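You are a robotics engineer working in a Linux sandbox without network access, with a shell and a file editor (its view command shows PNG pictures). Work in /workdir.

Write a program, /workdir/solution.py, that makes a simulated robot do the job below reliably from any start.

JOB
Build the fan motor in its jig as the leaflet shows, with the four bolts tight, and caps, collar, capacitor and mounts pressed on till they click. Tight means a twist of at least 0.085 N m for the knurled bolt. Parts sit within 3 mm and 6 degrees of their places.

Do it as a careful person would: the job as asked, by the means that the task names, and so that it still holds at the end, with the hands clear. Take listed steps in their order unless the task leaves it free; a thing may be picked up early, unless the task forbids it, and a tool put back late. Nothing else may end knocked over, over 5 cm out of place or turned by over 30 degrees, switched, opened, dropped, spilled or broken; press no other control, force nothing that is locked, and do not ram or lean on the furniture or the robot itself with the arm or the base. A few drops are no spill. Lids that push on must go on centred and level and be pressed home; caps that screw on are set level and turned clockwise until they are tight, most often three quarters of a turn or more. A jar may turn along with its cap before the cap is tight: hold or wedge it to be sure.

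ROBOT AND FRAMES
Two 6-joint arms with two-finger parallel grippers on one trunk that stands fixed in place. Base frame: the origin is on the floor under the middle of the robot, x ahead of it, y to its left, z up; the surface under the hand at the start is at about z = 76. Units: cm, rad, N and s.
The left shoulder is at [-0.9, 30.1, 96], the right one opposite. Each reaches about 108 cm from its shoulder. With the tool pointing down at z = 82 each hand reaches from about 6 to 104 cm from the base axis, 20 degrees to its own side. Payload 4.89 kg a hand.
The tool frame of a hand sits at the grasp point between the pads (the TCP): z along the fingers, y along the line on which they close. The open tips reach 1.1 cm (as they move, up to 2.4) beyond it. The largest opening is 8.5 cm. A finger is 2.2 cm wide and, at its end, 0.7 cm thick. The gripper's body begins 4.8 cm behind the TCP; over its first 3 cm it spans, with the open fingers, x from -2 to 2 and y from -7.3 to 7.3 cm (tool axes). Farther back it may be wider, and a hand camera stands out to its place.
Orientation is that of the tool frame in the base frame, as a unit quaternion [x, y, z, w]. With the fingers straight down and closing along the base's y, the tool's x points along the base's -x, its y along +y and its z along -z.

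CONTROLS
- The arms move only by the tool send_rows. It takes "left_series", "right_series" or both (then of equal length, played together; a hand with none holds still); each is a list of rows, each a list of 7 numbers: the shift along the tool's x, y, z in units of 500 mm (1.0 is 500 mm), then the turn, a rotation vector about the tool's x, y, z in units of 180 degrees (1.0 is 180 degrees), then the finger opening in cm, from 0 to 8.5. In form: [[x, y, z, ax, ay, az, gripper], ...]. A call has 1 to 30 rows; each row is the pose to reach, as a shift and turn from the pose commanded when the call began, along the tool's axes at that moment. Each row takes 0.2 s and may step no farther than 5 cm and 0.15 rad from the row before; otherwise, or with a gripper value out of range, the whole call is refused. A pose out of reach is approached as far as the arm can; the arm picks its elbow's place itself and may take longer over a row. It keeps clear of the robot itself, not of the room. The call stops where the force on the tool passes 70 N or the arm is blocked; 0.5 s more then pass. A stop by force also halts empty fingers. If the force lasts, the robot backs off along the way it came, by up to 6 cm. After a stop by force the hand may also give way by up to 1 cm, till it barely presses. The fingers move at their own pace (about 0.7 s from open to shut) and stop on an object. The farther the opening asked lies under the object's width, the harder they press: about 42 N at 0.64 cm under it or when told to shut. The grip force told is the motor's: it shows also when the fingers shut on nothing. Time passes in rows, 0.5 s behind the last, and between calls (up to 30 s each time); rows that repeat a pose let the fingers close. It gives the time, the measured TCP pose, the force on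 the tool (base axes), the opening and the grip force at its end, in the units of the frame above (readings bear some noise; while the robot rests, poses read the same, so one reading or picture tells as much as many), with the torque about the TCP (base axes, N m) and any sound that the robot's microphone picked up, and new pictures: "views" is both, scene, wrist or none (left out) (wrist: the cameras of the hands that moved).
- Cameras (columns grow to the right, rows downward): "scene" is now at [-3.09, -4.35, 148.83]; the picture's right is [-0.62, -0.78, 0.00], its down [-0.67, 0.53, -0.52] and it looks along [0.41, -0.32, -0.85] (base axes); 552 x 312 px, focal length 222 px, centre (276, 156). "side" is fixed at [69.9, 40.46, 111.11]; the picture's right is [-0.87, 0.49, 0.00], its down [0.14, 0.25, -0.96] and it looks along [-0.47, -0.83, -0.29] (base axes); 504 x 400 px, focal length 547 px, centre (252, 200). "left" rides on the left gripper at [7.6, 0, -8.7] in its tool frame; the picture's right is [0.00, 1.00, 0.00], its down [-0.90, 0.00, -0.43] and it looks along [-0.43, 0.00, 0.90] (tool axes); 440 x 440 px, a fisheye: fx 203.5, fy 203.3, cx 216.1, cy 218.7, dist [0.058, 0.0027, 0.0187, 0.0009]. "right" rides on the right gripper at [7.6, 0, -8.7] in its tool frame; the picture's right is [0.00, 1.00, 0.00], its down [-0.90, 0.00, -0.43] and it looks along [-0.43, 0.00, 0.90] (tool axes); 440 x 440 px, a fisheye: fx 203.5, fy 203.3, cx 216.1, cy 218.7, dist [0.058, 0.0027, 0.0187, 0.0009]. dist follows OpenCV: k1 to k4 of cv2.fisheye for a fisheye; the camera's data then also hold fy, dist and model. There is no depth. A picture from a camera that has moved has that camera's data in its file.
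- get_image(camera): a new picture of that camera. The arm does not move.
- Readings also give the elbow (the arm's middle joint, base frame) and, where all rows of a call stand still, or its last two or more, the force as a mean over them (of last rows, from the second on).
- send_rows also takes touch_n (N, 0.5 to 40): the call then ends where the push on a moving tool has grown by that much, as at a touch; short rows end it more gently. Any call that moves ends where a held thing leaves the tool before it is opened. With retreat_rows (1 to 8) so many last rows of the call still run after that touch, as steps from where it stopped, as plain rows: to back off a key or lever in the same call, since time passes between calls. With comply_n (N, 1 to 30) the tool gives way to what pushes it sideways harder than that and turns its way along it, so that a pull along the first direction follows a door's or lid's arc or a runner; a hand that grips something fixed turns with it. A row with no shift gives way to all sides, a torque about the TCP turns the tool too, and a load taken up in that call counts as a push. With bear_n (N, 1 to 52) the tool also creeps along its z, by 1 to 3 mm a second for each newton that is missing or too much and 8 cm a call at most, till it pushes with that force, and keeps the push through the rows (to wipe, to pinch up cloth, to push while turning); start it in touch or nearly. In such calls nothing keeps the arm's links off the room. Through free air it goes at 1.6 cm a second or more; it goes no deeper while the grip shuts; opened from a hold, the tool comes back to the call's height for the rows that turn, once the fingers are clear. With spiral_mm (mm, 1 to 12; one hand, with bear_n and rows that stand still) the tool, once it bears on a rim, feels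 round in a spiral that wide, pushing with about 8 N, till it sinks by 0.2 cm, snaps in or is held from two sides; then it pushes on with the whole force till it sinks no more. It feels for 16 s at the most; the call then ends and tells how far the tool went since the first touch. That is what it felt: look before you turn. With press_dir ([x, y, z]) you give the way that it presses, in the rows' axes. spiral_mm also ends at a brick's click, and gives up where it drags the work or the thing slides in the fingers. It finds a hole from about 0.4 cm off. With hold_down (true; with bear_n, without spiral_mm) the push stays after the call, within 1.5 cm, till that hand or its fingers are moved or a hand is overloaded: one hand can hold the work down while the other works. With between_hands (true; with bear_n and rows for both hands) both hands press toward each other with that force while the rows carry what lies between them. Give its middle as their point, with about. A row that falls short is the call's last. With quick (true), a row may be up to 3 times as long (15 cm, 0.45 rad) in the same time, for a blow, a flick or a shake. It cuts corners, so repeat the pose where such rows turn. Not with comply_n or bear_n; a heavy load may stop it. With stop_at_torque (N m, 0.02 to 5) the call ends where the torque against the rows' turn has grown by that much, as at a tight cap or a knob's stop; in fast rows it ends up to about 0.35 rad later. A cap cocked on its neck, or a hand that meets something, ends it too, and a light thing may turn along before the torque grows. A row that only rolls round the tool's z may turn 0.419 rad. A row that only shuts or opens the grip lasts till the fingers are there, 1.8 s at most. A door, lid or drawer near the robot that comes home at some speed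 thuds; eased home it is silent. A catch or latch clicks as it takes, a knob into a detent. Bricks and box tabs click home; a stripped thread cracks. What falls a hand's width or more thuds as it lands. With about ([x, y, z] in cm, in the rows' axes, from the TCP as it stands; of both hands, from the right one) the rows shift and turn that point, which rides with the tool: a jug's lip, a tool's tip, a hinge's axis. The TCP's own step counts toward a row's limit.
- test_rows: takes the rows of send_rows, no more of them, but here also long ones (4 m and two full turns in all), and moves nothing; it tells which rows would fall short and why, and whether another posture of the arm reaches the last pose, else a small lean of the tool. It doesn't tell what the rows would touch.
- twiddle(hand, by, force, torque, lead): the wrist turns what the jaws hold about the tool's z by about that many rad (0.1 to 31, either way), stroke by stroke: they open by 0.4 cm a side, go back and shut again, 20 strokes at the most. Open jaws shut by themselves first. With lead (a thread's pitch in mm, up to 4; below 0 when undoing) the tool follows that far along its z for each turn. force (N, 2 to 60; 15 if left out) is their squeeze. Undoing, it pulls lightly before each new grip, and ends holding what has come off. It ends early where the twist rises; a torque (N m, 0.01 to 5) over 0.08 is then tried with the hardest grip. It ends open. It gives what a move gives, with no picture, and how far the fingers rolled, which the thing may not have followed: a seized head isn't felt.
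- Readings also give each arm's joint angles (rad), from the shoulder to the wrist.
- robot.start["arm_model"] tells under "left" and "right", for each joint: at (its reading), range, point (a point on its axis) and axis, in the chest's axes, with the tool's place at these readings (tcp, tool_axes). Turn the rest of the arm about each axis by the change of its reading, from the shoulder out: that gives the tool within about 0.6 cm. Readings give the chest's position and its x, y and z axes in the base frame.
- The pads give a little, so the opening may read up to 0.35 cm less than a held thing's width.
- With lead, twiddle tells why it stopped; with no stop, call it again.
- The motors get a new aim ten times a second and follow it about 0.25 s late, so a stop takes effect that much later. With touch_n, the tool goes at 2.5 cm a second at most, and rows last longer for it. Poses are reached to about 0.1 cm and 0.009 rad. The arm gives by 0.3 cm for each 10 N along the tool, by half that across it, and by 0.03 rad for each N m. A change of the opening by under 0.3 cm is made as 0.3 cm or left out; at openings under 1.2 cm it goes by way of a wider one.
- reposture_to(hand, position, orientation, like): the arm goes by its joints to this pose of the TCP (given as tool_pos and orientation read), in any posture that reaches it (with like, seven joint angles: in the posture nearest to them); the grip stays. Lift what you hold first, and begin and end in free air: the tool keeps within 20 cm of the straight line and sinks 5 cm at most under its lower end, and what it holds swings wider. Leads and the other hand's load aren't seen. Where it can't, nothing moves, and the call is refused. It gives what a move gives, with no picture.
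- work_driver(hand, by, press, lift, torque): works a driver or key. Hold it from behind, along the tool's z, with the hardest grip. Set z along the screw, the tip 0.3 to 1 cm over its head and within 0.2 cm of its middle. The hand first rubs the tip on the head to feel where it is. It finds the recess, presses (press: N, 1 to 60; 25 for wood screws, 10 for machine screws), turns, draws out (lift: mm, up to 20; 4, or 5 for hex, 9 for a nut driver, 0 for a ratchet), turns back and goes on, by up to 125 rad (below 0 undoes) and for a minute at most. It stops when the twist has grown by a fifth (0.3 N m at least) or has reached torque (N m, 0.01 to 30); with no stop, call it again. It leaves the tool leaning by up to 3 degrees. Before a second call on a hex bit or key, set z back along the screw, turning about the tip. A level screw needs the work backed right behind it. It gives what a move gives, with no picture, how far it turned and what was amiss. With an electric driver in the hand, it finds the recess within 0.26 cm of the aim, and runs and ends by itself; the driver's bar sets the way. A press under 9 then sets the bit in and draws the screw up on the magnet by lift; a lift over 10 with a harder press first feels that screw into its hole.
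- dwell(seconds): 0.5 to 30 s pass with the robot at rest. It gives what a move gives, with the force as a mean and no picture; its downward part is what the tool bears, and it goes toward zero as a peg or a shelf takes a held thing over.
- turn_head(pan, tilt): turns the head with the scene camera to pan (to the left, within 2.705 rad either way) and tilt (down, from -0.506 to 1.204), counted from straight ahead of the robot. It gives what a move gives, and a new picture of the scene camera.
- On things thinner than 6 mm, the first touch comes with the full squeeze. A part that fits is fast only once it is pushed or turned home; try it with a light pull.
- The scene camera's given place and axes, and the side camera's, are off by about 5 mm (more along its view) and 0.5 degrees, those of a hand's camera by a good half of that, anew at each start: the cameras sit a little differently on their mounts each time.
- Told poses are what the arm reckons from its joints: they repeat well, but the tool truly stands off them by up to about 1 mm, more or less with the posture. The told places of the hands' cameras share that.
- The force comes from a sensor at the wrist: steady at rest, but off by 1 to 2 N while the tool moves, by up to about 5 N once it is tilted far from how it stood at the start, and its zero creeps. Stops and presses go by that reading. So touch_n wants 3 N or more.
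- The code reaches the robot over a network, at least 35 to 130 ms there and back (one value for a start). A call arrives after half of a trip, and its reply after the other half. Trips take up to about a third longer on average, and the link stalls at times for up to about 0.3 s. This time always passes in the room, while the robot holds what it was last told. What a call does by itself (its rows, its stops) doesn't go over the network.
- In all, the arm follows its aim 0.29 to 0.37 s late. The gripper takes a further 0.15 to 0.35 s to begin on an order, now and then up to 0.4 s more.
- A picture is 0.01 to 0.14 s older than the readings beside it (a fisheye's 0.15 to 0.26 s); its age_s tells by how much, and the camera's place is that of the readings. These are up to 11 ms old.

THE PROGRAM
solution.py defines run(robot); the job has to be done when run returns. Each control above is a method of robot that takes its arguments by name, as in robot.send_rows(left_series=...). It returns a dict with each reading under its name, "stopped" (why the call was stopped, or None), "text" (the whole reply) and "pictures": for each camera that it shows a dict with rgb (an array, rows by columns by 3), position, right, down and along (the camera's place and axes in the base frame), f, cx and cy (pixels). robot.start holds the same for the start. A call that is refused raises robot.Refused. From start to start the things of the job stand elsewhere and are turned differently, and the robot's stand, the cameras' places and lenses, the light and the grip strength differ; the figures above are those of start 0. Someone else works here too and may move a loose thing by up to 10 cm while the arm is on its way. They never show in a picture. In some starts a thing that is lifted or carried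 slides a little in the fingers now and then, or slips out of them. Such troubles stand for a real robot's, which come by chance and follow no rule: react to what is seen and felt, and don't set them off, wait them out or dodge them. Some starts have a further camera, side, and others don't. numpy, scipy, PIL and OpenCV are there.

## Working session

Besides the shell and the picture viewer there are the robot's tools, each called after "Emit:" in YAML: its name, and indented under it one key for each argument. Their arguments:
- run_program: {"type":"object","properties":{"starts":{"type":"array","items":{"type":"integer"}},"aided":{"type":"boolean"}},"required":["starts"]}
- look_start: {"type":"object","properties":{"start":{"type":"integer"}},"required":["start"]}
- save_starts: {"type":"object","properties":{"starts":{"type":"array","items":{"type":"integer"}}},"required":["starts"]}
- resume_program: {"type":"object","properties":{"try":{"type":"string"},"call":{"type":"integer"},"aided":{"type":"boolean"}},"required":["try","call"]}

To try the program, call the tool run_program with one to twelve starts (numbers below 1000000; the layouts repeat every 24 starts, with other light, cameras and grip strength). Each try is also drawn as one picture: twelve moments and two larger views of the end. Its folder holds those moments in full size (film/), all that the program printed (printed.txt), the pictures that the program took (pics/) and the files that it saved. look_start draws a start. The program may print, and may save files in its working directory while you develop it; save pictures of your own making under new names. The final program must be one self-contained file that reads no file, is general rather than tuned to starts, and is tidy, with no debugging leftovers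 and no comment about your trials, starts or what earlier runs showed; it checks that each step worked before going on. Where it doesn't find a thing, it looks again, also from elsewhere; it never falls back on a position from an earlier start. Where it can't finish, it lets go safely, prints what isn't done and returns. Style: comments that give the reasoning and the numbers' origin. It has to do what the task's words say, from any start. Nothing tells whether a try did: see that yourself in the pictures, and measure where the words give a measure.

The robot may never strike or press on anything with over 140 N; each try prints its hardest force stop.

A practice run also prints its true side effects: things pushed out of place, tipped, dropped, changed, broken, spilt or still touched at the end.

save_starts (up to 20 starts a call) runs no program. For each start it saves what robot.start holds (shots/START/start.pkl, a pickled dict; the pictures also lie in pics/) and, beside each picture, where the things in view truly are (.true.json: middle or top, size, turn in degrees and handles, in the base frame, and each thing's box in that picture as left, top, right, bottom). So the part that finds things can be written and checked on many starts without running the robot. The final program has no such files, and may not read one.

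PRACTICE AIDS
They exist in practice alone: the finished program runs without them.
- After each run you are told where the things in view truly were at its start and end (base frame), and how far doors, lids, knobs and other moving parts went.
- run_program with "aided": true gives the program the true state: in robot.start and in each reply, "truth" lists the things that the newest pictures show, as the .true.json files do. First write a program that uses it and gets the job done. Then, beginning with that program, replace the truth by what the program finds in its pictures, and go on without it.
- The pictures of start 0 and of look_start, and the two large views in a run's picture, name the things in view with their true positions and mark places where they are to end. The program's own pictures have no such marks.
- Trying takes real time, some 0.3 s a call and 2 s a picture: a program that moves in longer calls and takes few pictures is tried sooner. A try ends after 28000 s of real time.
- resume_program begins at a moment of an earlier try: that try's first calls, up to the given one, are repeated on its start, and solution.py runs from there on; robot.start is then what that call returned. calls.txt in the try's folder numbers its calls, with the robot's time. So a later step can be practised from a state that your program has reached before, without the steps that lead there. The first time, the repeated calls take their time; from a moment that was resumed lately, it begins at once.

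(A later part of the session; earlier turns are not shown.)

Emit:
run_program:
  starts: [170,172,173,174,176,177,178,181,183,186,188,191]

```text
start 170: the program ran to its end; ended at 1542 s after 672 calls; force stops 0; side effects: none; picture: runs/038_start170/film.png
truly, at the start (base frame, cm): sleeve bearing middle [81.4, 0.4, 77.9], turned 129.0 degrees; felt ring middle [61.2, 11.0, 78.3], turned -45.0 degrees; stator middle [68.9, 21.9, 78.9], turned 126.0 degrees; rotor middle [67.9, 30.9, 82.3], turned -132.0 degrees; nylon spacer middle [49.9, 14.0, 77.7], turned -76.0 degrees; fibre washer middle [63.6, 3.6, 78.1], turned -45.0 degrees; front bracket middle [94.9, 0.8, 78.4], turned 25.0 degrees; sleeve bearing middle [63.6, 15.9, 77.9], turned 19.0 degrees; felt ring middle [56.9, 15.2, 78.3], turned -45.0 degrees; black bearing cap middle [69.6, -1.0, 77.7], turned 85.0 degrees; knurled bolt middle [88.2, -15.7, 80.3], turned -45.0 degrees; knurled bolt middle [91.4, -12.5, 80.3], turned -45.0 degrees; knurled bolt middle [94.6, -9.3, 80.3], turned -45.0 degrees; knurled bolt middle [97.8, -6.1, 80.3], turned -45.0 degrees; brass bearing cap middle [68.2, 11.4, 77.7], turned 18.0 degrees; shaft collar middle [77.9, -19.1, 77.6], turned 22.0 degrees
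truly, at the end (base frame, cm): sleeve bearing middle [76.0, 8.2, 79.9], turned 113.0 degrees; felt ring middle [76.0, 8.1, 80.1], turned -21.0 degrees; stator middle [76.0, 8.2, 82.4], turned 135.0 degrees; rotor middle [76.0, 8.2, 83.9], turned -147.0 degrees; nylon spacer middle [76.0, 8.2, 84.2], turned -92.0 degrees; fibre washer middle [76.0, 8.2, 84.8], turned -59.0 degrees; front bracket middle [76.0, 8.2, 84.4], turned -45.0 degrees; sleeve bearing middle [76.0, 8.2, 86.1], turned 18.0 degrees; felt ring middle [76.0, 8.1, 86.3], turned -74.0 degrees; black bearing cap middle [76.0, 8.2, 80.3], turned 70.0 degrees; knurled bolt middle [79.5, 8.1, 83.8], turned -44.0 degrees; knurled bolt middle [76.0, 11.6, 83.8], turned -99.0 degrees; knurled bolt middle [76.0, 4.7, 83.8], turned 17.0 degrees; knurled bolt middle [72.5, 8.2, 83.8], turned -83.0 degrees; brass bearing cap middle [76.0, 8.2, 86.5], turned -87.0 degrees; shaft collar middle [76.0, 8.2, 87.5], turned 83.0 degrees
126 Trying again: stopped in row 4 (left hand): the held thing left the tool; the commanded pose is now the measured one.
247 Trying again: stopped in row 5 (left hand): the held thing left the tool; the commanded pose is now the measured one.
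322 Trying again: the sleeve bearing is loose or too high (3.20 cm).
672 The fan motor is built.

start 172: the program ran to its end; ended at 1101 s after 395 calls; force stops 0; side effects: om rear tipped; motor kit tipped; om rear on the floor; om bush0 on the floor; om spacer on the floor; om washer on the floor; picture: runs/038_start172/film.png
truly, at the start (base frame, cm): sleeve bearing middle [64.8, 1.3, 77.9], turned 86.0 degrees; felt ring middle [57.6, 21.6, 78.3], turned -45.0 degrees; stator middle [65.5, 38.3, 78.9], turned -37.0 degrees; rotor middle [51.8, 41.9, 82.3], turned -57.0 degrees; nylon spacer middle [40.0, 23.9, 76.5], turned -45.0 degrees; fibre washer middle [60.1, 14.1, 78.1], turned -45.0 degrees; front bracket middle [88.6, 10.5, 78.7], turned -74.0 degrees; sleeve bearing middle [60.7, 29.5, 77.9], turned 42.0 degrees; felt ring middle [53.4, 25.8, 78.3], turned -45.0 degrees; black bearing cap middle [55.9, 31.3, 77.7], turned 125.0 degrees; knurled bolt middle [84.7, -5.1, 80.3], turned -45.0 degrees; knurled bolt middle [87.9, -1.9, 80.3], turned -45.0 degrees; knurled bolt middle [91.0, 1.2, 80.3], turned -45.0 degrees; knurled bolt middle [94.2, 4.4, 80.3], turned -45.0 degrees; brass bearing cap middle [65.5, 11.7, 77.7], turned 100.0 degrees; shaft collar middle [64.4, 25.4, 77.6], turned 94.0 degrees
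truly, at the end (base frame, cm): sleeve bearing middle [-134.2, -67.3, 0.8], turned 22.0 degrees; felt ring middle [20.2, -10.4, 6.0], turned -113.0 degrees; stator middle [15.3, -9.7, 8.2], turned 45.0 degrees; rotor middle [13.9, -8.4, 10.6], turned 149.0 degrees; nylon spacer middle [36.9, 21.1, 0.8], turned -45.0 degrees; fibre washer middle [29.6, -4.6, 0.1], turned -106.0 degrees; front bracket middle [28.5, -84.3, 1.5], turned 138.0 degrees; sleeve bearing middle [20.5, -10.6, 6.0], turned -116.0 degrees; felt ring middle [17.5, 2.8, 4.9], turned 167.0 degrees; black bearing cap middle [18.2, -9.8, 6.2], turned -117.0 degrees; knurled bolt middle [43.3, -36.4, 3.0], turned 1.0 degrees; knurled bolt middle [38.4, -37.6, 3.0], turned -88.0 degrees; knurled bolt middle [34.8, -37.7, 0.7], turned 160.0 degrees; knurled bolt middle [25.2, -44.0, 0.7], turned 154.0 degrees; brass bearing cap middle [-22.7, -135.1, 0.5], turned -63.0 degrees; shaft collar middle [-4.8, -59.7, 1.1], turned -124.0 degrees
113 Trying again: the stator is no longer where it was seen.
214 Not set aside there: the nylon spacer does not go down to its place.
219 Trying again: the nylon spacer does not go down to its place.
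270 Trying again: the nylon spacer is not to be seen.
328 Trying again: the nylon spacer is not to be seen.
393 Stopped: the nylon spacer is not to be seen.
395 Not fitted: nylon spacer, fibre washer, front bracket, sleeve bearing, bolt, bolt, bolt, bolt, felt ring, brass cap, collar, capacitor, rubber mount, rubber mount.

start 173: the program ran to its end; ended at 1605 s after 731 calls; force stops 0; side effects: none; picture: runs/038_start173/film.png
truly, at the start (base frame, cm): sleeve bearing middle [65.1, 8.1, 77.9], turned 77.0 degrees; felt ring middle [57.6, 14.5, 78.3], turned -45.0 degrees; stator middle [67.4, 24.1, 78.9], turned 150.0 degrees; rotor middle [62.0, 34.3, 83.5], turned 179.0 degrees; nylon spacer middle [54.1, 10.3, 77.7], turned 154.0 degrees; fibre washer middle [60.1, 7.1, 78.1], turned -45.0 degrees; front bracket middle [87.7, 6.8, 78.7], turned -67.0 degrees; sleeve bearing middle [47.0, 9.7, 76.7], turned 83.0 degrees; felt ring middle [53.4, 18.8, 78.3], turned -45.0 degrees; black bearing cap middle [44.9, 19.5, 77.7], turned -45.0 degrees; knurled bolt middle [84.7, -12.2, 80.3], turned -45.0 degrees; knurled bolt middle [87.9, -9.0, 80.3], turned -45.0 degrees; knurled bolt middle [91.0, -5.8, 80.3], turned -45.0 degrees; knurled bolt middle [94.2, -2.6, 80.3], turned -45.0 degrees; brass bearing cap middle [74.6, -2.9, 77.7], turned 104.0 degrees; shaft collar middle [60.0, -3.7, 77.1], turned 134.0 degrees
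truly, at the end (base frame, cm): sleeve bearing middle [72.5, 11.6, 79.9], turned 92.0 degrees; felt ring middle [72.5, 11.7, 80.1], turned -62.0 degrees; stator middle [72.5, 11.7, 82.4], turned 134.0 degrees; rotor middle [72.5, 11.6, 83.9], turned 103.0 degrees; nylon spacer middle [72.5, 11.6, 84.2], turned 138.0 degrees; fibre washer middle [72.5, 11.6, 84.8], turned -32.0 degrees; front bracket middle [72.5, 11.7, 84.4], turned -135.0 degrees; sleeve bearing middle [72.5, 11.6, 86.1], turned 41.0 degrees; felt ring middle [72.5, 11.6, 86.3], turned -58.0 degrees; black bearing cap middle [72.5, 11.7, 80.3], turned -16.0 degrees; knurled bolt middle [76.0, 11.6, 83.8], turned -58.0 degrees; knurled bolt middle [72.5, 15.1, 83.8], turned -100.0 degrees; knurled bolt middle [72.5, 8.2, 83.8], turned -16.0 degrees; knurled bolt middle [69.0, 11.7, 83.8], turned -47.0 degrees; brass bearing cap middle [72.5, 11.7, 86.5], turned 148.0 degrees; shaft collar middle [72.5, 11.6, 87.5], turned 126.0 degrees
88 Trying again: stopped in row 1 (left hand): the held thing left the tool; the commanded pose is now the measured one.
119 Trying again: stopped in row 4 (left hand): the held thing left the tool; the commanded pose is now the measured one.
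731 The fan motor is built.

start 174: the program ran to its end; ended at 1356 s after 596 calls; force stops 0; side effects: none; picture: runs/038_start174/film.png
truly, at the start (base frame, cm): sleeve bearing middle [52.3, -8.0, 77.9], turned -7.0 degrees; felt ring middle [57.6, 0.4, 78.3], turned -45.0 degrees; stator middle [67.3, 8.4, 78.9], turned 131.0 degrees; rotor middle [58.7, 18.7, 83.5], turned 73.0 degrees; nylon spacer middle [44.0, -1.8, 76.7], turned 134.0 degrees; fibre washer middle [60.1, -7.0, 78.1], turned -45.0 degrees; front bracket middle [85.1, -6.4, 78.7], turned -116.0 degrees; sleeve bearing middle [75.0, -13.5, 77.9], turned 172.0 degrees; felt ring middle [53.4, 4.6, 78.3], turned -45.0 degrees; black bearing cap middle [41.3, 8.1, 77.5], turned -103.0 degrees; knurled bolt middle [84.7, -26.3, 80.3], turned -45.0 degrees; knurled bolt middle [87.9, -23.1, 80.3], turned -45.0 degrees; knurled bolt middle [91.0, -19.9, 80.3], turned -45.0 degrees; knurled bolt middle [94.2, -16.8, 80.3], turned -45.0 degrees; brass bearing cap middle [79.2, -32.5, 77.7], turned 149.0 degrees; shaft collar middle [60.8, -18.5, 77.1], turned -45.0 degrees
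truly, at the end (base frame, cm): sleeve bearing middle [72.6, -2.5, 86.1], turned -41.0 degrees; felt ring middle [72.5, -2.5, 80.1], turned -57.0 degrees; stator middle [72.5, -2.5, 82.4], turned 135.0 degrees; rotor middle [72.5, -2.5, 83.9], turned 72.0 degrees; nylon spacer middle [72.5, -2.5, 84.2], turned 140.0 degrees; fibre washer middle [72.5, -2.5, 84.8], turned -31.0 degrees; front bracket middle [72.5, -2.5, 84.4], turned 134.0 degrees; sleeve bearing middle [72.5, -2.5, 79.9], turned -174.0 degrees; felt ring middle [72.5, -2.5, 86.3], turned -15.0 degrees; black bearing cap middle [72.5, -2.5, 80.3], turned 180.0 degrees; knurled bolt middle [76.0, -2.5, 83.8], turned 27.0 degrees; knurled bolt middle [72.5, 1.0, 83.8], turned -20.0 degrees; knurled bolt middle [72.5, -5.9, 83.8], turned -89.0 degrees; knurled bolt middle [69.0, -2.5, 83.8], turned 115.0 degrees; brass bearing cap middle [72.5, -2.5, 86.5], turned -136.0 degrees; shaft collar middle [72.5, -2.5, 87.5], turned -95.0 degrees
493 Trying again: the fingers met something on their way to the capacitor.
505 Trying again: the fingers met something on their way to the capacitor.
596 The fan motor is built.

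start 176: the program ran to its end; ended at 1325 s after 562 calls; force stops 0; side effects: none; picture: runs/038_start176/film.png
truly, at the start (base frame, cm): sleeve bearing middle [79.7, -17.3, 77.9], turned -53.0 degrees; felt ring middle [64.7, 0.4, 78.3], turned -45.0 degrees; stator middle [72.8, 16.6, 78.9], turned -150.0 degrees; rotor middle [56.0, 23.2, 82.3], turned -54.0 degrees; nylon spacer middle [69.6, 2.8, 77.7], turned -137.0 degrees; fibre washer middle [67.2, -7.1, 78.1], turned -45.0 degrees; front bracket middle [96.7, -10.7, 78.7], turned -45.0 degrees; sleeve bearing middle [70.2, -14.2, 77.9], turned 4.0 degrees; felt ring middle [60.5, 4.6, 78.3], turned -45.0 degrees; black bearing cap middle [67.9, 10.3, 77.7], turned 22.0 degrees; knurled bolt middle [91.7, -26.3, 80.3], turned -45.0 degrees; knurled bolt middle [94.9, -23.2, 80.3], turned -45.0 degrees; knurled bolt middle [98.1, -20.0, 80.3], turned -45.0 degrees; knurled bolt middle [101.3, -16.8, 80.3], turned -45.0 degrees; brass bearing cap middle [84.8, -13.6, 77.7], turned -90.0 degrees; shaft collar middle [73.0, -19.7, 77.6], turned 97.0 degrees
truly, at the end (base frame, cm): sleeve bearing middle [79.6, -2.4, 79.9], turned -53.0 degrees; felt ring middle [79.6, -2.5, 80.1], turned -29.0 degrees; stator middle [79.6, -2.4, 82.4], turned -136.0 degrees; rotor middle [79.6, -2.4, 83.9], turned -136.0 degrees; nylon spacer middle [79.6, -2.4, 84.2], turned -174.0 degrees; fibre washer middle [79.6, -2.4, 84.8], turned -37.0 degrees; front bracket middle [79.6, -2.5, 84.4], turned -46.0 degrees; sleeve bearing middle [79.6, -2.4, 86.1], turned -17.0 degrees; felt ring middle [79.6, -2.4, 86.3], turned -96.0 degrees; black bearing cap middle [79.6, -2.5, 80.3],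 turned 20.0 degrees; knurled bolt middle [83.0, -2.5, 83.8], turned -100.0 degrees; knurled bolt middle [79.6, 1.0, 83.8], turned -74.0 degrees; knurled bolt middle [79.5, -5.9, 83.8], turned 26.0 degrees; knurled bolt middle [76.1, -2.4, 83.8], turned -77.0 degrees; brass bearing cap middle [79.6, -2.5, 86.5], turned -120.0 degrees; shaft collar middle [79.6, -2.4, 87.5], turned -126.0 degrees
439 Trying again: the collar is no longer where it was seen.
562 The fan motor is built.

start 177: the program ran to its end; ended at 1752 s after 713 calls; force stops 0; side effects: none; picture: runs/038_start177/film.png
truly, at the start (base frame, cm): sleeve bearing middle [47.0, 9.7, 76.7], turned 135.0 degrees; felt ring middle [61.2, 11.0, 78.3], turned -45.0 degrees; stator middle [55.3, 34.7, 77.7], turned 167.0 degrees; rotor middle [66.7, 19.5, 83.5], turned 159.0 degrees; nylon spacer middle [64.5, -8.7, 76.7], turned -45.0 degrees; fibre washer middle [63.6, 3.6, 78.1], turned -45.0 degrees; front bracket middle [93.3, 1.3, 78.7], turned 92.0 degrees; sleeve bearing middle [66.7, 5.1, 77.9], turned -58.0 degrees; felt ring middle [56.9, 15.2, 78.3], turned -45.0 degrees; black bearing cap middle [68.7, 10.2, 77.7], turned -112.0 degrees; knurled bolt middle [88.2, -15.7, 80.3], turned -45.0 degrees; knurled bolt middle [91.4, -12.5, 80.3], turned -45.0 degrees; knurled bolt middle [94.6, -9.3, 80.3], turned -45.0 degrees; knurled bolt middle [97.8, -6.1, 80.3], turned -45.0 degrees; brass bearing cap middle [57.8, 5.8, 77.7], turned 15.0 degrees; shaft collar middle [74.4, -14.1, 77.6], turned 129.0 degrees
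truly, at the end (base frame, cm): sleeve bearing middle [76.0, 8.1, 86.1], turned 71.0 degrees; felt ring middle [76.0, 8.2, 80.1], turned 3.0 degrees; stator middle [76.0, 8.2, 82.4], turned 45.0 degrees; rotor middle [76.1, 8.1, 83.9], turned 159.0 degrees; fibre washer middle [76.1, 8.2, 84.8], turned -30.0 degrees; front bracket middle [76.0, 8.2, 84.4], turned 135.0 degrees; sleeve bearing middle [76.0, 8.1, 79.9], turned 17.0 degrees; felt ring middle [76.0, 8.2, 86.3], turned -75.0 degrees; black bearing cap middle [76.0, 8.1, 80.3], turned 128.0 degrees; knurled bolt middle [79.5, 8.1, 83.8], turned -52.0 degrees; knurled bolt middle [76.0, 11.6, 83.8], turned -98.0 degrees; knurled bolt middle [76.0, 4.7, 83.8], turned 16.0 degrees; knurled bolt middle [72.5, 8.2, 83.8], turned -67.0 degrees; brass bearing cap middle [76.0, 8.2, 86.5], turned 15.0 degrees; shaft collar middle [76.1, 8.1, 87.5], turned 130.0 degrees; round capacitor middle [80.1, 12.2, 81.4], turned -153.0 degrees
64 Trying again: the nylon spacer has been moved.
452 Trying again: the bolt has moved.
462 Trying again: the bolt has moved.
713 The fan motor is built.

start 178: the program ran to its end; ended at 1439 s after 582 calls; force stops 0; side effects: none; picture: runs/038_start178/film.png
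truly, at the start (base frame, cm): sleeve bearing middle [72.7, -0.7, 77.9], turned -83.0 degrees; felt ring middle [64.7, 14.5, 78.3], turned -45.0 degrees; stator middle [75.8, 26.9, 78.9], turned 135.0 degrees; rotor middle [63.9, 32.9, 83.5], turned -128.0 degrees; nylon spacer middle [45.5, 20.0, 76.5], turned 109.0 degrees; fibre washer middle [67.2, 7.1, 78.1], turned -45.0 degrees; front bracket middle [96.9, 2.5, 78.7], turned 92.0 degrees; sleeve bearing middle [76.4, -4.2, 77.9], turned 90.0 degrees; felt ring middle [60.5, 18.7, 78.3], turned -45.0 degrees; black bearing cap middle [70.3, 4.8, 77.7], turned 135.0 degrees; knurled bolt middle [91.7, -12.2, 80.3], turned -45.0 degrees; knurled bolt middle [94.9, -9.0, 80.3], turned -45.0 degrees; knurled bolt middle [98.1, -5.8, 80.3], turned -45.0 degrees; knurled bolt middle [101.3, -2.7, 80.3], turned -45.0 degrees; brass bearing cap middle [77.4, 5.1, 77.7], turned 42.0 degrees; shaft collar middle [84.4, -15.6, 77.6], turned 84.0 degrees
truly, at the end (base frame, cm): felt ring middle [79.6, 11.6, 80.1], turned -18.0 degrees; stator middle [79.6, 11.7, 82.4], turned 134.0 degrees; rotor middle [79.6, 11.6, 83.9], turned -174.0 degrees; nylon spacer middle [79.6, 11.6, 84.2], turned 168.0 degrees; front bracket middle [79.6, 11.6, 84.4], turned -136.0 degrees; felt ring middle [79.6, 11.6, 86.3], turned -72.0 degrees; black bearing cap middle [79.5, 11.7, 80.3], turned 164.0 degrees; knurled bolt middle [83.0, 11.6, 83.8], turned -30.0 degrees; knurled bolt middle [79.6, 15.1, 83.8], turned 32.0 degrees; knurled bolt middle [79.5, 8.2, 83.8], turned 66.0 degrees; knurled bolt middle [76.1, 11.7, 83.8], turned -57.0 degrees; brass bearing cap middle [79.6, 11.6, 86.5], turned -138.0 degrees; shaft collar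 middle [79.6, 11.6, 87.5], turned 84.0 degrees; round capacitor middle [83.7, 15.7, 81.4], turned 124.0 degrees; rubber mount middle [83.3, 7.8, 79.9], turned 45.0 degrees; rubber mount middle [75.8, 15.5, 79.9], turned 160.0 degrees
582 The fan motor is built.

start 181: the program ran to its end; ended at 1511 s after 613 calls; force stops 0; side effects: none; picture: runs/038_start181/film.png
truly, at the start (base frame, cm): sleeve bearing middle [61.6, 26.1, 77.9], turned 139.0 degrees; felt ring middle [64.7, 14.5, 78.3], turned -45.0 degrees; stator middle [59.7, 36.1, 78.3], turned 7.0 degrees; rotor middle [67.9, 30.5, 83.5], turned 132.0 degrees; nylon spacer middle [52.3, 13.2, 77.7], turned 88.0 degrees; fibre washer middle [67.2, 7.1, 78.1], turned -45.0 degrees; front bracket middle [71.4, 22.9, 78.7], turned 12.0 degrees; sleeve bearing middle [61.9, 1.4, 76.7], turned 116.0 degrees; felt ring middle [60.5, 18.7, 78.3], turned -45.0 degrees; black bearing cap middle [45.3, 20.6, 77.1], turned 70.0 degrees; knurled bolt middle [91.7, -12.2, 80.3], turned -45.0 degrees; knurled bolt middle [94.9, -9.0, 80.3], turned -45.0 degrees; knurled bolt middle [98.1, -5.8, 80.3], turned -45.0 degrees; knurled bolt middle [101.3, -2.7, 80.3], turned -45.0 degrees; brass bearing cap middle [72.1, 12.9, 77.7], turned -45.0 degrees; shaft collar middle [68.4, 1.4, 77.6], turned 98.0 degrees
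truly, at the end (base frame, cm): felt ring middle [79.5, 11.7, 80.1], turned -31.0 degrees; stator middle [79.5, 11.7, 82.4], turned 135.0 degrees; rotor middle [79.6, 11.6, 83.9], turned 87.0 degrees; front bracket middle [79.5, 11.6, 84.4], turned -45.0 degrees; sleeve bearing middle [79.6, 11.7, 79.9], turned 176.0 degrees; felt ring middle [79.5, 11.7, 86.3], turned -71.0 degrees; knurled bolt middle [83.0, 11.7, 83.8], turned -35.0 degrees; knurled bolt middle [79.5, 15.1, 83.8], turned 29.0 degrees; knurled bolt middle [79.5, 8.2, 83.8], turned 65.0 degrees; knurled bolt middle [76.1, 11.7, 83.8], turned -62.0 degrees; brass bearing cap middle [79.5, 11.6, 86.5], turned 180.0 degrees; shaft collar middle [79.6, 11.6, 87.5], turned 99.0 degrees; round capacitor middle [83.6, 15.8, 81.4], turned 169.0 degrees; rubber mount middle [83.4, 7.9, 79.9], turned -144.0 degrees; rubber mount middle [75.7, 15.5, 79.9], turned 168.0 degrees
152 Trying again: the bolt has been moved.
613 The fan motor is built.

start 183: the program ran to its end; ended at 1473 s after 629 calls; force stops 0; side effects: none; picture: runs/038_start183/film.png
truly, at the start (base frame, cm): sleeve bearing middle [76.6, -7.4, 77.9], turned -76.0 degrees; felt ring middle [54.1, 18.0, 78.3], turned -45.0 degrees; stator middle [63.8, 31.8, 78.9], turned -166.0 degrees; rotor middle [47.0, 39.0, 82.3], turned 65.0 degrees; nylon spacer middle [60.9, 0.9, 77.7], turned 71.0 degrees; fibre washer middle [56.6, 10.6, 78.1], turned -45.0 degrees; front bracket middle [86.1, 5.9, 78.7], turned -100.0 degrees; sleeve bearing middle [37.5, 20.8, 77.9], turned -77.0 degrees; felt ring middle [49.9, 22.3, 78.3], turned -45.0 degrees; black bearing cap middle [42.6, 31.8, 77.2], turned -94.0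 degrees; knurled bolt middle [81.1, -8.7, 80.3], turned -45.0 degrees; knurled bolt middle [84.3, -5.5, 80.3], turned -45.0 degrees; knurled bolt middle [87.5, -2.3, 80.3], turned -45.0 degrees; knurled bolt middle [90.7, 0.9, 80.3], turned -45.0 degrees; brass bearing cap middle [47.3, 11.0, 77.7], turned -8.0 degrees; shaft collar middle [53.0, 5.3, 77.6], turned -91.0 degrees
truly, at the end (base frame, cm): sleeve bearing middle [69.0, 15.2, 79.9], turned -151.0 degrees; felt ring middle [68.9, 15.2, 80.1], turned -13.0 degrees; stator middle [69.0, 15.2, 82.4], turned 135.0 degrees; rotor middle [69.0, 15.2, 83.9], turned 76.0 degrees; nylon spacer middle [69.0, 15.2, 84.2], turned 127.0 degrees; fibre washer middle [69.0, 15.2, 84.8], turned -35.0 degrees; front bracket middle [69.0, 15.2, 84.4], turned -135.0 degrees; sleeve bearing middle [69.0, 15.2, 86.1], turned -110.0 degrees; felt ring middle [69.0, 15.2, 86.3], turned -70.0 degrees; black bearing cap middle [69.0, 15.2, 80.3], turned 177.0 degrees; knurled bolt middle [72.4, 15.2, 83.8], turned -150.0 degrees; knurled bolt middle [69.0, 18.7, 83.8], turned -81.0 degrees; knurled bolt middle [68.9, 11.7, 83.8], turned -104.0 degrees; knurled bolt middle [65.5, 15.2, 83.8], turned -54.0 degrees; brass bearing cap middle [69.0, 15.2, 86.5], turned 38.0 degrees; shaft collar middle [69.0, 15.2, 87.5], turned -91.0 degrees
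111 Trying again: the bolt has been moved.
311 Trying again: the sleeve bearing is loose or too high (3.38 cm).
629 The fan motor is built.

start 186: the program ran to its end; ended at 1262 s after 559 calls; force stops 0; side effects: none; picture: runs/038_start186/film.png
truly, at the start (base frame, cm): sleeve bearing middle [49.7, 13.2, 77.9], turned -115.0 degrees; felt ring middle [50.6, 7.4, 78.3], turned -45.0 degrees; stator middle [53.9, 26.3, 78.9], turned 98.0 degrees; rotor middle [48.2, 32.5, 82.3], turned 76.0 degrees; nylon spacer middle [55.6, 15.2, 77.7], turned 104.0 degrees; fibre washer middle [53.0, 0.0, 78.1], turned -45.0 degrees; front bracket middle [61.9, 18.3, 78.7], turned 114.0 degrees; sleeve bearing middle [53.5, -5.4, 77.9], turned 123.0 degrees; felt ring middle [46.3, 11.7, 78.3], turned -45.0 degrees; black bearing cap middle [38.1, 15.9, 77.7], turned 168.0 degrees; knurled bolt middle [77.6, -19.2, 80.3], turned -45.0 degrees; knurled bolt middle [80.8, -16.1, 80.3], turned -45.0 degrees; knurled bolt middle [84.0, -12.9, 80.3], turned -45.0 degrees; knurled bolt middle [87.2, -9.7, 80.3], turned -45.0 degrees; brass bearing cap middle [67.5, -9.1, 77.7], turned -116.0 degrees; shaft collar middle [61.7, -18.9, 77.1], turned -16.0 degrees
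truly, at the end (base frame, cm): sleeve bearing middle [65.4, 4.6, 86.1], turned -73.0 degrees; felt ring middle [65.4, 4.6, 80.1], turned -72.0 degrees; stator middle [65.4, 4.6, 82.4], turned 45.0 degrees; rotor middle [65.4, 4.6, 83.9], turned 13.0 degrees; nylon spacer middle [65.5, 4.6, 84.2], turned 101.0 degrees; fibre washer middle [65.5, 4.6, 84.8], turned -54.0 degrees; front bracket middle [65.4, 4.6, 84.4], turned 134.0 degrees; sleeve bearing middle [65.4, 4.6, 79.9], turned 137.0 degrees; felt ring middle [65.4, 4.6, 86.3], turned -27.0 degrees; black bearing cap middle [65.4, 4.6, 80.3], turned 123.0 degrees; knurled bolt middle [68.8, 4.6, 83.8], turned 31.0 degrees; knurled bolt middle [65.4, 8.1, 83.8], turned -21.0 degrees; knurled bolt middle [65.4, 1.2, 83.8], turned -57.0 degrees; knurled bolt middle [61.9, 4.6, 83.8], turned -121.0 degrees; brass bearing cap middle [65.4, 4.6, 86.5], turned -116.0 degrees; shaft collar middle [65.4, 4.6, 87.5], turned 41.0 degrees
208 Trying again: the sleeve bearing has moved.
212 Trying again: the sleeve bearing is no longer where it was seen.
559 The fan motor is built.

start 188: the program ran to its end; ended at 851 s after 405 calls; force stops 0; side effects: none; picture: runs/038_start188/film.png
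truly, at the start (base frame, cm): sleeve bearing middle [58.9, 16.2, 77.9], turned -21.0 degrees; felt ring middle [64.7, 7.4, 78.3], turned -45.0 degrees; stator middle [61.1, 31.2, 77.9], turned -83.0 degrees; rotor middle [76.2, 22.1, 82.3], turned -62.0 degrees; nylon spacer middle [54.9, 15.4, 77.7], turned 73.0 degrees; fibre washer middle [67.2, 0.0, 78.1], turned -45.0 degrees; front bracket middle [97.1, -1.1, 78.2], turned 129.0 degrees; sleeve bearing middle [59.3, 20.5, 77.9], turned 159.0 degrees; felt ring middle [60.5, 11.7, 78.3], turned -45.0 degrees; black bearing cap middle [52.9, 4.3, 77.4], turned 125.0 degrees; knurled bolt middle [91.7, -19.3, 80.3], turned -45.0 degrees; knurled bolt middle [94.9, -16.1, 80.3], turned -45.0 degrees; knurled bolt middle [98.1, -12.9, 80.3], turned -45.0 degrees; knurled bolt middle [101.3, -9.7, 80.3], turned -45.0 degrees; brass bearing cap middle [70.8, 6.3, 77.7], turned 13.0 degrees; shaft collar middle [81.5, -3.0, 77.6], turned 178.0 degrees
truly, at the end (base frame, cm): sleeve bearing middle [79.6, 4.6, 79.9], turned -36.0 degrees; felt ring middle [79.6, 4.6, 80.1], turned -9.0 degrees; stator middle [79.6, 4.7, 82.4], turned -135.0 degrees; rotor middle [79.7, 4.6, 84.0], turned -123.0 degrees; nylon spacer middle [79.7, 4.7, 84.2], turned 25.0 degrees; fibre washer middle [79.7, 4.7, 84.8], turned -47.0 degrees; front bracket middle [79.7, 4.7, 85.0], turned 120.0 degrees; sleeve bearing middle [79.8, 4.6, 86.6], turned 114.0 degrees; felt ring middle [60.5, 11.7, 78.3], turned -45.0 degrees; black bearing cap middle [79.6, 4.6, 80.3], turned 86.0 degrees; knurled bolt middle [91.8, -19.3, 80.3], turned -45.0 degrees; knurled bolt middle [94.9, -16.1, 80.3], turned -45.0 degrees; knurled bolt middle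 [98.1, -12.9, 80.3], turned -45.0 degrees; knurled bolt middle [101.3, -9.7, 80.3], turned -45.0 degrees; brass bearing cap middle [70.8, 6.3, 77.7], turned 13.0 degrees; shaft collar middle [81.5, -3.0, 77.6], turned 178.0 degrees
322 Trying again: the sleeve bearing is loose or too high (0.43 cm).
332 Trying again: the sleeve bearing is loose or too high (0.44 cm).
342 Trying again: the sleeve bearing is loose or too high (0.45 cm).
352 Trying again: the sleeve bearing is loose or too high (0.46 cm).
362 Trying again: the sleeve bearing is loose or too high (0.45 cm).
372 Trying again: the sleeve bearing is loose or too high (0.45 cm).
382 Trying again: the sleeve bearing is loose or too high (0.41 cm).
392 Trying again: the sleeve bearing is loose or too high (0.40 cm).
402 Stopped: the sleeve bearing is not felt in its place.
405 Not fitted: sleeve bearing, bolt, bolt, bolt, bolt, felt ring, brass cap, collar, capacitor, rubber mount, rubber mount.

start 191: the program ran to its end; ended at 2025 s after 829 calls; force stops 1, the hardest at 70 N; side effects: none; picture: runs/038_start191/film.png
truly, at the start (base frame, cm): sleeve bearing middle [54.4, 23.7, 77.9], turned 45.0 degrees; felt ring middle [54.1, 11.0, 78.3], turned -45.0 degrees; stator middle [50.8, 36.7, 77.7], turned -30.0 degrees; rotor middle [69.6, 35.2, 77.7], turned -43.0 degrees; nylon spacer middle [58.5, -0.7, 77.7], turned 4.0 degrees; fibre washer middle [56.6, 3.5, 78.1], turned -45.0 degrees; front bracket middle [83.7, 1.5, 78.7], turned 34.0 degrees; sleeve bearing middle [51.8, 20.1, 77.9], turned -136.0 degrees; felt ring middle [49.9, 15.2, 78.3], turned -45.0 degrees; black bearing cap middle [41.6, 23.7, 77.2], turned -2.0 degrees; knurled bolt middle [81.1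, -15.7, 80.3], turned -45.0 degrees; knurled bolt middle [84.3, -12.6, 80.3], turned -45.0 degrees; knurled bolt middle [87.5, -9.4, 80.3], turned -45.0 degrees; knurled bolt middle [90.7, -6.2, 80.3], turned -45.0 degrees; brass bearing cap middle [69.5, -6.0, 77.7], turned -128.0 degrees; shaft collar middle [77.0, -19.4, 77.6], turned 165.0 degrees
truly, at the end (base frame, cm): sleeve bearing middle [68.9, 8.1, 86.1], turned 19.0 degrees; felt ring middle [69.0, 8.1, 80.1], turned -29.0 degrees; stator middle [68.9, 8.2, 82.4], turned 45.0 degrees; rotor middle [69.0, 8.1, 83.9], turned 23.0 degrees; nylon spacer middle [69.0, 8.2, 84.2], turned -11.0 degrees; fibre washer middle [69.0, 8.1, 84.8], turned -30.0 degrees; front bracket middle [68.9, 8.1, 84.4], turned 135.0 degrees; sleeve bearing middle [69.0, 8.1, 79.9], turned -122.0 degrees; felt ring middle [68.9, 8.1, 86.3], turned -12.0 degrees; black bearing cap middle [68.9, 8.1, 80.3], turned -32.0 degrees; knurled bolt middle [72.4, 8.1, 83.8], turned -84.0 degrees; knurled bolt middle [68.9, 11.6, 83.8], turned -15.0 degrees; knurled bolt middle [68.9, 4.7, 83.8], turned -59.0 degrees; knurled bolt middle [65.5, 8.1, 83.8], turned 119.0 degrees; brass bearing cap middle [68.9, 8.1, 86.5], turned -112.0 degrees; shaft collar middle [69.0, 8.1, 87.5], turned 165.0 degrees
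31 The right hand cannot look there: no free route
210 Trying again: the rotor is not to be seen.
351 Trying again: the nylon spacer is not to be seen.
829 The fan motor is built.
```

```bash
cd /workdir && cat tools/L; tools/C 038_start172 165 232 230; grep FRAME runs/038_start172/log.txt
```

```text
#!/bin/bash
awk -v a=$2 -v b=$3 '$1>=a && $1<=b' /workdir/runs/$1/log.txt | grep -v "^[0-9]* [0-9]* *send_rows {[^}]*} stops so far: [0-9]*, the hardest at [0-9]* N$" | cut -c1-${4:-220}
167 w 6.2 41.6 miss [-0. 0. -0.01]
169 touch True foot [0.03 0.03 3.53] [ 0. 0.28 -4.9 ] 6.2
173 touch True tips [-0.07 -0.02 6.88] [ 0.49 -0.78 0.6 ] 4.04
174 STEP 4 rotor real 552 cpu 56
179 exam rotor [ 1.86 30.97 5.15] T0 s0.98 
179 pick left c0.0 L0/0 op1.0 held [0. 0. 9.79] to [0. 0. 0.4] T0
185 w 0.76 45.1 miss [ 0.01 0. -0. ]
188 touch True foot [-0.01 0.02 0.44] [ 0.49 -0.78 -1.6 ] 0.76
192 touch True tips [ 0.04 0.03 13.09] [ 0.14 -0.14 0.5 ] 0.0
193 STEP 5 nylon spacer real 607 cpu 59
200 exam nylon spacer [ 5.23 -25.55 5.45] T90 s0.91 
200 pick left c4.4 L30/18 op1.0 held [-0.13 0. -0.05] to [-11.25 -14. 0.5 ] T42
207 w 1.32 28.5 miss [0. 0. 0.02]
208 send_rows {} heard: thud, thud
209 touch True foot [-10.96 -14.25 5.04] [-0.63 1.34 3.7 ] 1.28
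213 touch True foot [-10.96 -14.26 5.04] [-0.56 1.56 4.3 ] 1.28
214 PRINT Not set aside there: the nylon spacer does not go down to its place.
217 touch True foot [-10.94 -14.31 5.03] [-0.21 -0.64 5.1 ] 1.28
219 PRINT Trying again: the nylon spacer does not go down to its place.
44 103 FRAME left [72.47 18.73 77.16] 45.08 [-0.13  0.03 -0.21 -0.03  0.01 -0.08]
44 103 FRAME right [72.45 18.71 77.15] 44.93 [ 0.16  0.21 -0.51  0.06  0.21  0.1 ]
```

View /workdir/runs/038_start172/film.png

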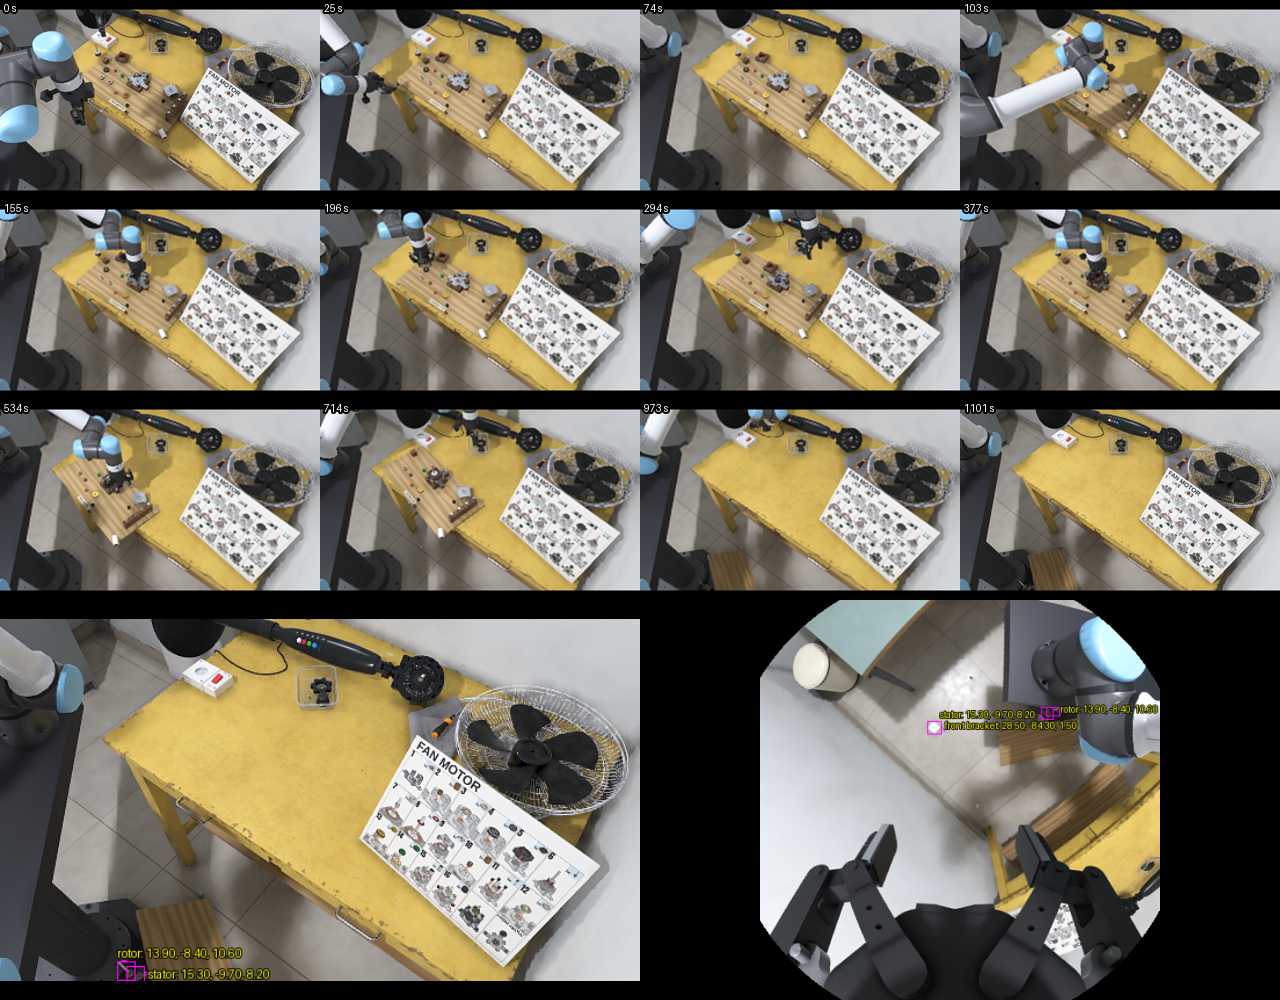

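```bash
cd /workdir && for s in 172 181 183 191 177; do echo "== $s"; grep -E "STOCK|REFUTED|PRINT|FRAME" runs/038_start$s/log.txt | sed 's/  */ /g; s/ | /|/g' | cut -c1-620; done
```

```text
== 172
15 31 STOCK 19 / 19 stato(9,19 T0 1.21)|front(6,-17 T0 1.01)|rotor(2,31 T0 0.94)|capac(-17,-28 T90 1.16)|black(-3,21 T0 1.34)|brass(-10,0 T0 1.26)|bolt(-8,-26 T0 1.00)|bolt(-4,-26 T0 1.08)|bolt(1,-25 T0 1.12)|bolt(5,-26 T0 1.06)|felt (-9,12 T0 1.33)|felt (-9,19 T0 1.33)|colla(-1,10 T0 1.38)|rubbe(-14,-5 T0 1.28)|rubbe(-1,-18 T0 1.23)|sleev(-1,16 T0 1.22)|sleev(-18,-7 T0 1.09)|nylon(-19,27 T0 1.19)|fibre(-12,5 T0 1.30)
44 103 FRAME left [72.47 18.73 77.16] 45.08 [-0.13 0.03 -0.21 -0.03 0.01 -0.08]
44 103 FRAME right [72.45 18.71 77.15] 44.93 [ 0.16 0.21 -0.51 0.06 0.21 0.1 ]
113 232 exam REFUTED stator [ 8.91 18.79 1.7 ] T0 s1.21
113 232 PRINT Trying again: the stator is no longer where it was seen.
157 341 STOCK 16 / 16 stato(6,10 T0 1.20)|front(6,-17 T0 0.99)|rotor(2,31 T0 0.95)|brass(-10,-0 T0 1.09)|bolt(-8,-25 T0 0.77)|bolt(-4,-25 T0 0.83)|felt (-8,18 T0 1.32)|colla(-1,10 T0 1.39)|rubbe(-1,-18 T90 1.21)|rubbe(-14,-5 T0 1.19)|sleev(-18,-7 T0 1.10)|fibre(-12,5 T0 1.25)|bolt(-19,27 T168 0.80)|capac(-17,-28 T90 1.08)|bolt(1,-26 T0 1.21)|nylon(5,-25 T90 0.99)
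214 462 PRINT Not set aside there: the nylon spacer does not go down to its place.
219 469 PRINT Trying again: the nylon spacer does not go down to its place.
238 538 exam REFUTED rubber mount [-8.92 5. 0.8 ] T90 s0.72
242 545 exam REFUTED fibre washer [-19.49 18.82 0.1 ] T0 s0.78
270 630 exam REFUTED fibre washer [-6.94 11.5 0.95] T90 s0.75
270 630 STOCK 4 / 14 brass(-19,13 T0 1.04)|colla(-8,21 T0 1.17)|rubbe(-15,-6 T0 1.16)|rubbe(-10,-4 T0 1.19)
270 630 PRINT Trying again: the nylon spacer is not to be seen.
290 723 exam REFUTED capacitor [21.31 9.46 4.2 ] T90 s0.71
294 730 exam REFUTED bolt [15.95 35. 4.88] T90 s0.78
298 737 exam REFUTED rubber mount [-19.61 9.63 -0.06] T41 s0.85
302 744 exam REFUTED fibre washer [-15.88 19.09 0.95] T90 s0.84
328 832 exam REFUTED rubber mount [27.7 48.91 -1.43] T42 s0.78
328 832 STOCK 3 / 14 brass(-15,13 T0 1.09)|colla(-4,21 T0 1.34)|rubbe(-11,-6 T0 1.19)
328 832 PRINT Trying again: the nylon spacer is not to be seen.
349 936 exam REFUTED capacitor [30.35 1.95 4.2 ] T90 s0.80
355 949 exam REFUTED bolt [ 10.91 -32.53 -0.52] T90 s0.71
362 967 exam REFUTED rubber mount [25.81 41.18 -0.4 ] T90 s0.76
368 983 exam REFUTED rubber mount [26.12 43.23 -0.4 ] T90 s0.73
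393 1065 exam REFUTED rubber mount [27.84 49.05 -1.95] T42 s0.76
393 1065 STOCK 0 / 14 
393 1065 PRINT Stopped: the nylon spacer is not to be seen.
395 1101 PRINT Not fitted: nylon spacer, fibre washer, front bracket, sleeve bearing, bolt, bolt, bolt, bolt, felt ring, brass cap, collar, capacitor, rubber mount, rubber mount.
== 181
23 67 STOCK 19 / 19 front(2,14 T0 1.03)|rotor(5,22 T0 1.03)|capac(-16,-10 T90 1.22)|black(-18,30 T29 1.21)|brass(-4,6 T0 1.34)|bolt(-8,-25 T0 0.99)|bolt(-4,-26 T0 0.83)|bolt(1,-26 T0 1.12)|bolt(5,-26 T0 0.86)|felt (-9,13 T0 1.33)|felt (-9,19 T0 1.34)|colla(-15,1 T0 1.34)|rubbe(-7,-20 T0 1.26)|rubbe(-12,-27 T90 1.13)|sleev(-2,23 T0 1.16)|sleev(-20,5 T0 1.07)|nylon(-18,20 T0 1.28)|fibre(-12,5 T0 1.31)|stato(3,31 T18 1.21)
53 134 FRAME left [79.49 11.65 77.19] 44.85 [ 0.12 0.07 -0.35 0.36 0.01 0.21]
53 134 FRAME right [79.53 11.66 77.13] 44.82 [ 0.17 0.12 -0.22 0.01 0.14 0.14]
152 330 PRINT Trying again: the bolt has been moved.
166 351 STOCK 16 / 16 stato(-7,-12 T0 1.17)|front(2,14 T0 1.02)|rotor(5,22 T0 1.00)|capac(-16,-10 T90 1.21)|brass(-4,6 T0 1.35)|bolt(-8,-26 T0 1.18)|bolt(-4,-26 T0 0.79)|bolt(1,-26 T0 1.05)|bolt(5,-25 T0 0.99)|felt (-9,18 T0 1.28)|colla(-15,1 T0 1.31)|rubbe(-7,-20 T0 1.27)|rubbe(-12,-27 T0 1.27)|sleev(-3,23 T0 1.15)|nylon(-18,20 T0 1.28)|fibre(-12,5 T0 1.26)
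613 1511 PRINT The fan motor is built.
== 183
19 66 STOCK 19 / 19 stato(8,15 T0 1.14)|front(6,-19 T0 1.02)|capac(-12,-25 T90 1.20)|black(-7,30 T30 1.21)|brass(-18,12 T0 1.19)|bolt(-8,-26 T0 0.95)|bolt(-4,-26 T0 1.00)|bolt(1,-25 T0 0.95)|bolt(5,-26 T0 1.04)|felt (-9,12 T0 1.32)|felt (-9,18 T0 1.31)|colla(-18,4 T0 1.32)|rubbe(-8,8 T0 1.29)|rubbe(-19,-20 T58 1.12)|sleev(-11,-21 T0 1.15)|sleev(-18,26 T90 1.03)|nylon(-16,-4 T0 1.03)|fibre(-12,5 T0 1.27)|rotor(1,32 T0 0.92)
48 126 FRAME left [68.95 15.18 77.17] 45.14 [ 0.38 -0.19 0.78 0.06 0.03 0.08]
48 126 FRAME right [68.98 15.18 77.18] 44.96 [0.28 0.2 0.02 0.37 0.28 0.23]
111 254 PRINT Trying again: the bolt has been moved.
136 327 exam REFUTED bolt [-16.38 1.93 0.68] T90 s0.74
158 367 STOCK 17 / 17 stato(8,15 T0 1.12)|front(6,-19 T0 1.03)|capac(-12,-25 T90 1.16)|black(-10,-7 T0 1.29)|brass(-18,12 T0 1.27)|bolt(-8,-26 T0 0.80)|felt (-8,19 T0 1.21)|colla(-18,4 T0 1.32)|rubbe(-8,8 T0 1.25)|rubbe(-19,-20 T0 1.12)|sleev(-18,26 T0 1.03)|nylon(-16,-4 T0 1.05)|fibre(-12,6 T0 1.24)|rotor(1,32 T0 0.97)|bolt(1,-25 T0 1.27)|bolt(5,-26 T0 1.22)|bolt(-4,-25 T0 0.88)
311 670 PRINT Trying again: the sleeve bearing is loose or too high (3.38 cm).
629 1473 PRINT The fan motor is built.
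== 191
31 96 PRINT The right hand cannot look there: no free route
41 115 STOCK 18 / 19 front(6,-15 T0 0.96)|capac(-14,13 T90 1.03)|black(-8,30 T31 1.15)|brass(-10,-10 T0 1.25)|bolt(-8,-25 T0 1.17)|bolt(-4,-26 T0 1.06)|bolt(1,-25 T0 1.06)|bolt(5,-25 T0 1.10)|felt (-8,12 T0 1.23)|felt (-8,18 T0 1.18)|colla(-14,-25 T0 1.29)|rubbe(-10,-19 T0 1.13)|sleev(1,21 T0 1.10)|sleev(-4,21 T0 1.07)|nylon(-14,1 T0 1.25)|fibre(-12,6 T0 1.19)|stato(7,33 T0 1.16)|rubbe(-18,-30 T13 1.14)
70 216 FRAME right [68.99 8.02 77.11] 44.87 [ 0.23 0.22 0.2 0.25 -0.36 -0.13]
70 216 FRAME left [68.97 8.16 77.15] 45.08 [ 0.33 -0.08 0.16 -0.05 -0.27 0.03]
210 529 exam REFUTED rotor [19.57 18.66 0.4 ] T88 s0.83
210 529 STOCK 14 / 15 front(6,-15 T0 0.97)|capac(-14,13 T90 1.09)|brass(-10,-10 T0 1.22)|bolt(-8,-26 T0 1.02)|bolt(-4,-25 T0 0.89)|bolt(1,-25 T0 0.90)|bolt(5,-25 T0 0.82)|felt (-8,19 T0 1.16)|colla(-14,-25 T0 1.29)|rubbe(-10,-19 T0 1.11)|sleev(1,21 T90 1.02)|nylon(-14,1 T0 1.13)|fibre(-12,6 T0 1.14)|rubbe(-18,-30 T0 1.18)
210 529 PRINT Trying again: the rotor is not to be seen.
263 721 exam REFUTED nylon spacer [-16.58 4.38 0.75] T90 s0.71
269 734 exam REFUTED nylon spacer [-16.64 -4.23 0.5 ] T0 s0.71
269 734 STOCK 14 / 15 front(6,-15 T0 0.96)|capac(-14,13 T90 1.08)|brass(-10,-10 T0 1.23)|bolt(-8,-25 T0 0.99)|bolt(-4,-25 T0 0.83)|bolt(1,-25 T0 0.77)|bolt(5,-25 T0 0.77)|felt (-9,18 T0 1.20)|colla(-14,-25 T0 1.28)|rubbe(-10,-19 T90 1.10)|sleev(1,21 T0 1.09)|fibre(-12,6 T0 1.19)|rubbe(-14,1 T0 0.97)|rotor(20,19 T92 0.80)
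351 932 STOCK 13 / 14 front(6,-15 T0 0.94)|capac(-14,13 T90 1.07)|brass(-10,-10 T0 1.24)|bolt(-8,-26 T0 1.03)|bolt(-4,-25 T0 0.85)|bolt(1,-25 T0 0.90)|bolt(5,-25 T0 0.81)|felt (-9,18 T0 1.20)|colla(-14,-25 T0 1.28)|rubbe(-10,-19 T0 1.10)|sleev(1,21 T0 1.05)|fibre(-12,6 T0 1.19)|rubbe(-14,1 T0 0.85)
351 932 PRINT Trying again: the nylon spacer is not to be seen.
372 980 STOCK 14 / 14 front(6,-15 T0 0.97)|capac(-14,13 T90 1.07)|brass(-10,-10 T0 1.20)|bolt(-8,-26 T0 1.04)|bolt(-4,-26 T0 1.00)|bolt(1,-25 T0 1.08)|bolt(5,-26 T0 1.02)|felt (-9,19 T0 1.20)|colla(-14,-25 T0 1.30)|rubbe(-10,-19 T90 1.18)|sleev(1,21 T0 1.04)|nylon(-14,1 T0 1.21)|fibre(-12,6 T0 1.18)|rubbe(-18,-30 T0 1.08)
829 2024 PRINT The fan motor is built.
== 177
27 83 STOCK 19 / 19 stato(4,33 T0 1.01)|front(7,-17 T0 0.99)|capac(-13,-10 T90 1.17)|black(-4,7 T0 1.21)|brass(-14,11 T0 1.11)|bolt(-8,-26 T0 1.08)|bolt(-4,-26 T0 0.89)|bolt(1,-25 T0 0.96)|bolt(5,-26 T0 0.92)|felt (-9,12 T0 1.30)|felt (-9,19 T0 1.30)|colla(-17,-15 T0 1.33)|rubbe(-19,10 T28 1.14)|rubbe(-18,-0 T0 1.12)|sleev(-9,4 T0 1.14)|nylon(-20,-4 T90 1.19)|fibre(-12,5 T0 1.26)|rotor(2,15 T0 0.97)|sleev(-19,22 T75 1.00)
58 156 FRAME left [76. 8.16 77.19] 44.95 [-0.01 -0.18 0.53 0.04 -0.05 0.03]
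58 156 FRAME right [76.02 8.21 77.19] 45.16 [ 0.31 0.27 -0.14 -0.13 -0.23 -0.04]
64 177 PRINT Trying again: the nylon spacer has been moved.
86 234 exam REFUTED bolt [-20.51 -6.14 -0.52] T90 s0.79
101 278 exam REFUTED nylon spacer [ -3.95 -25.73 5.45] T90 s0.75
123 333 STOCK 18 / 19 stato(4,33 T0 1.00)|front(7,-17 T0 1.01)|rotor(1,15 T0 0.89)|capac(-13,-11 T90 1.17)|black(-4,7 T0 1.22)|brass(-15,11 T0 1.11)|bolt(-8,-25 T0 1.12)|bolt(1,-25 T0 0.96)|bolt(5,-25 T0 0.93)|felt (-9,13 T0 1.32)|felt (-9,19 T0 1.32)|colla(-17,-15 T0 1.32)|rubbe(-19,10 T0 1.13)|rubbe(-18,-0 T0 1.12)|sleev(-9,4 T0 1.11)|fibre(-12,5 T0 1.18)|sleev(-19,22 T90 1.02)|bolt(-4,-25 T0 1.24)
242 577 STOCK 14 / 14 front(7,-17 T0 0.96)|capac(-13,-10 T90 1.20)|brass(-15,11 T0 1.26)|bolt(-8,-26 T0 1.07)|bolt(-4,-25 T0 0.90)|bolt(1,-25 T0 0.95)|bolt(5,-25 T0 0.92)|felt (-8,19 T0 1.21)|colla(-17,-15 T0 1.34)|rubbe(-19,10 T0 1.17)|rubbe(-18,-0 T0 1.14)|nylon(-20,-4 T90 1.06)|fibre(-12,6 T0 1.24)|sleev(-19,22 T98 0.89)
452 1125 PRINT Trying again: the bolt has moved.
462 1161 PRINT Trying again: the bolt has moved.
713 1752 PRINT The fan motor is built.
```

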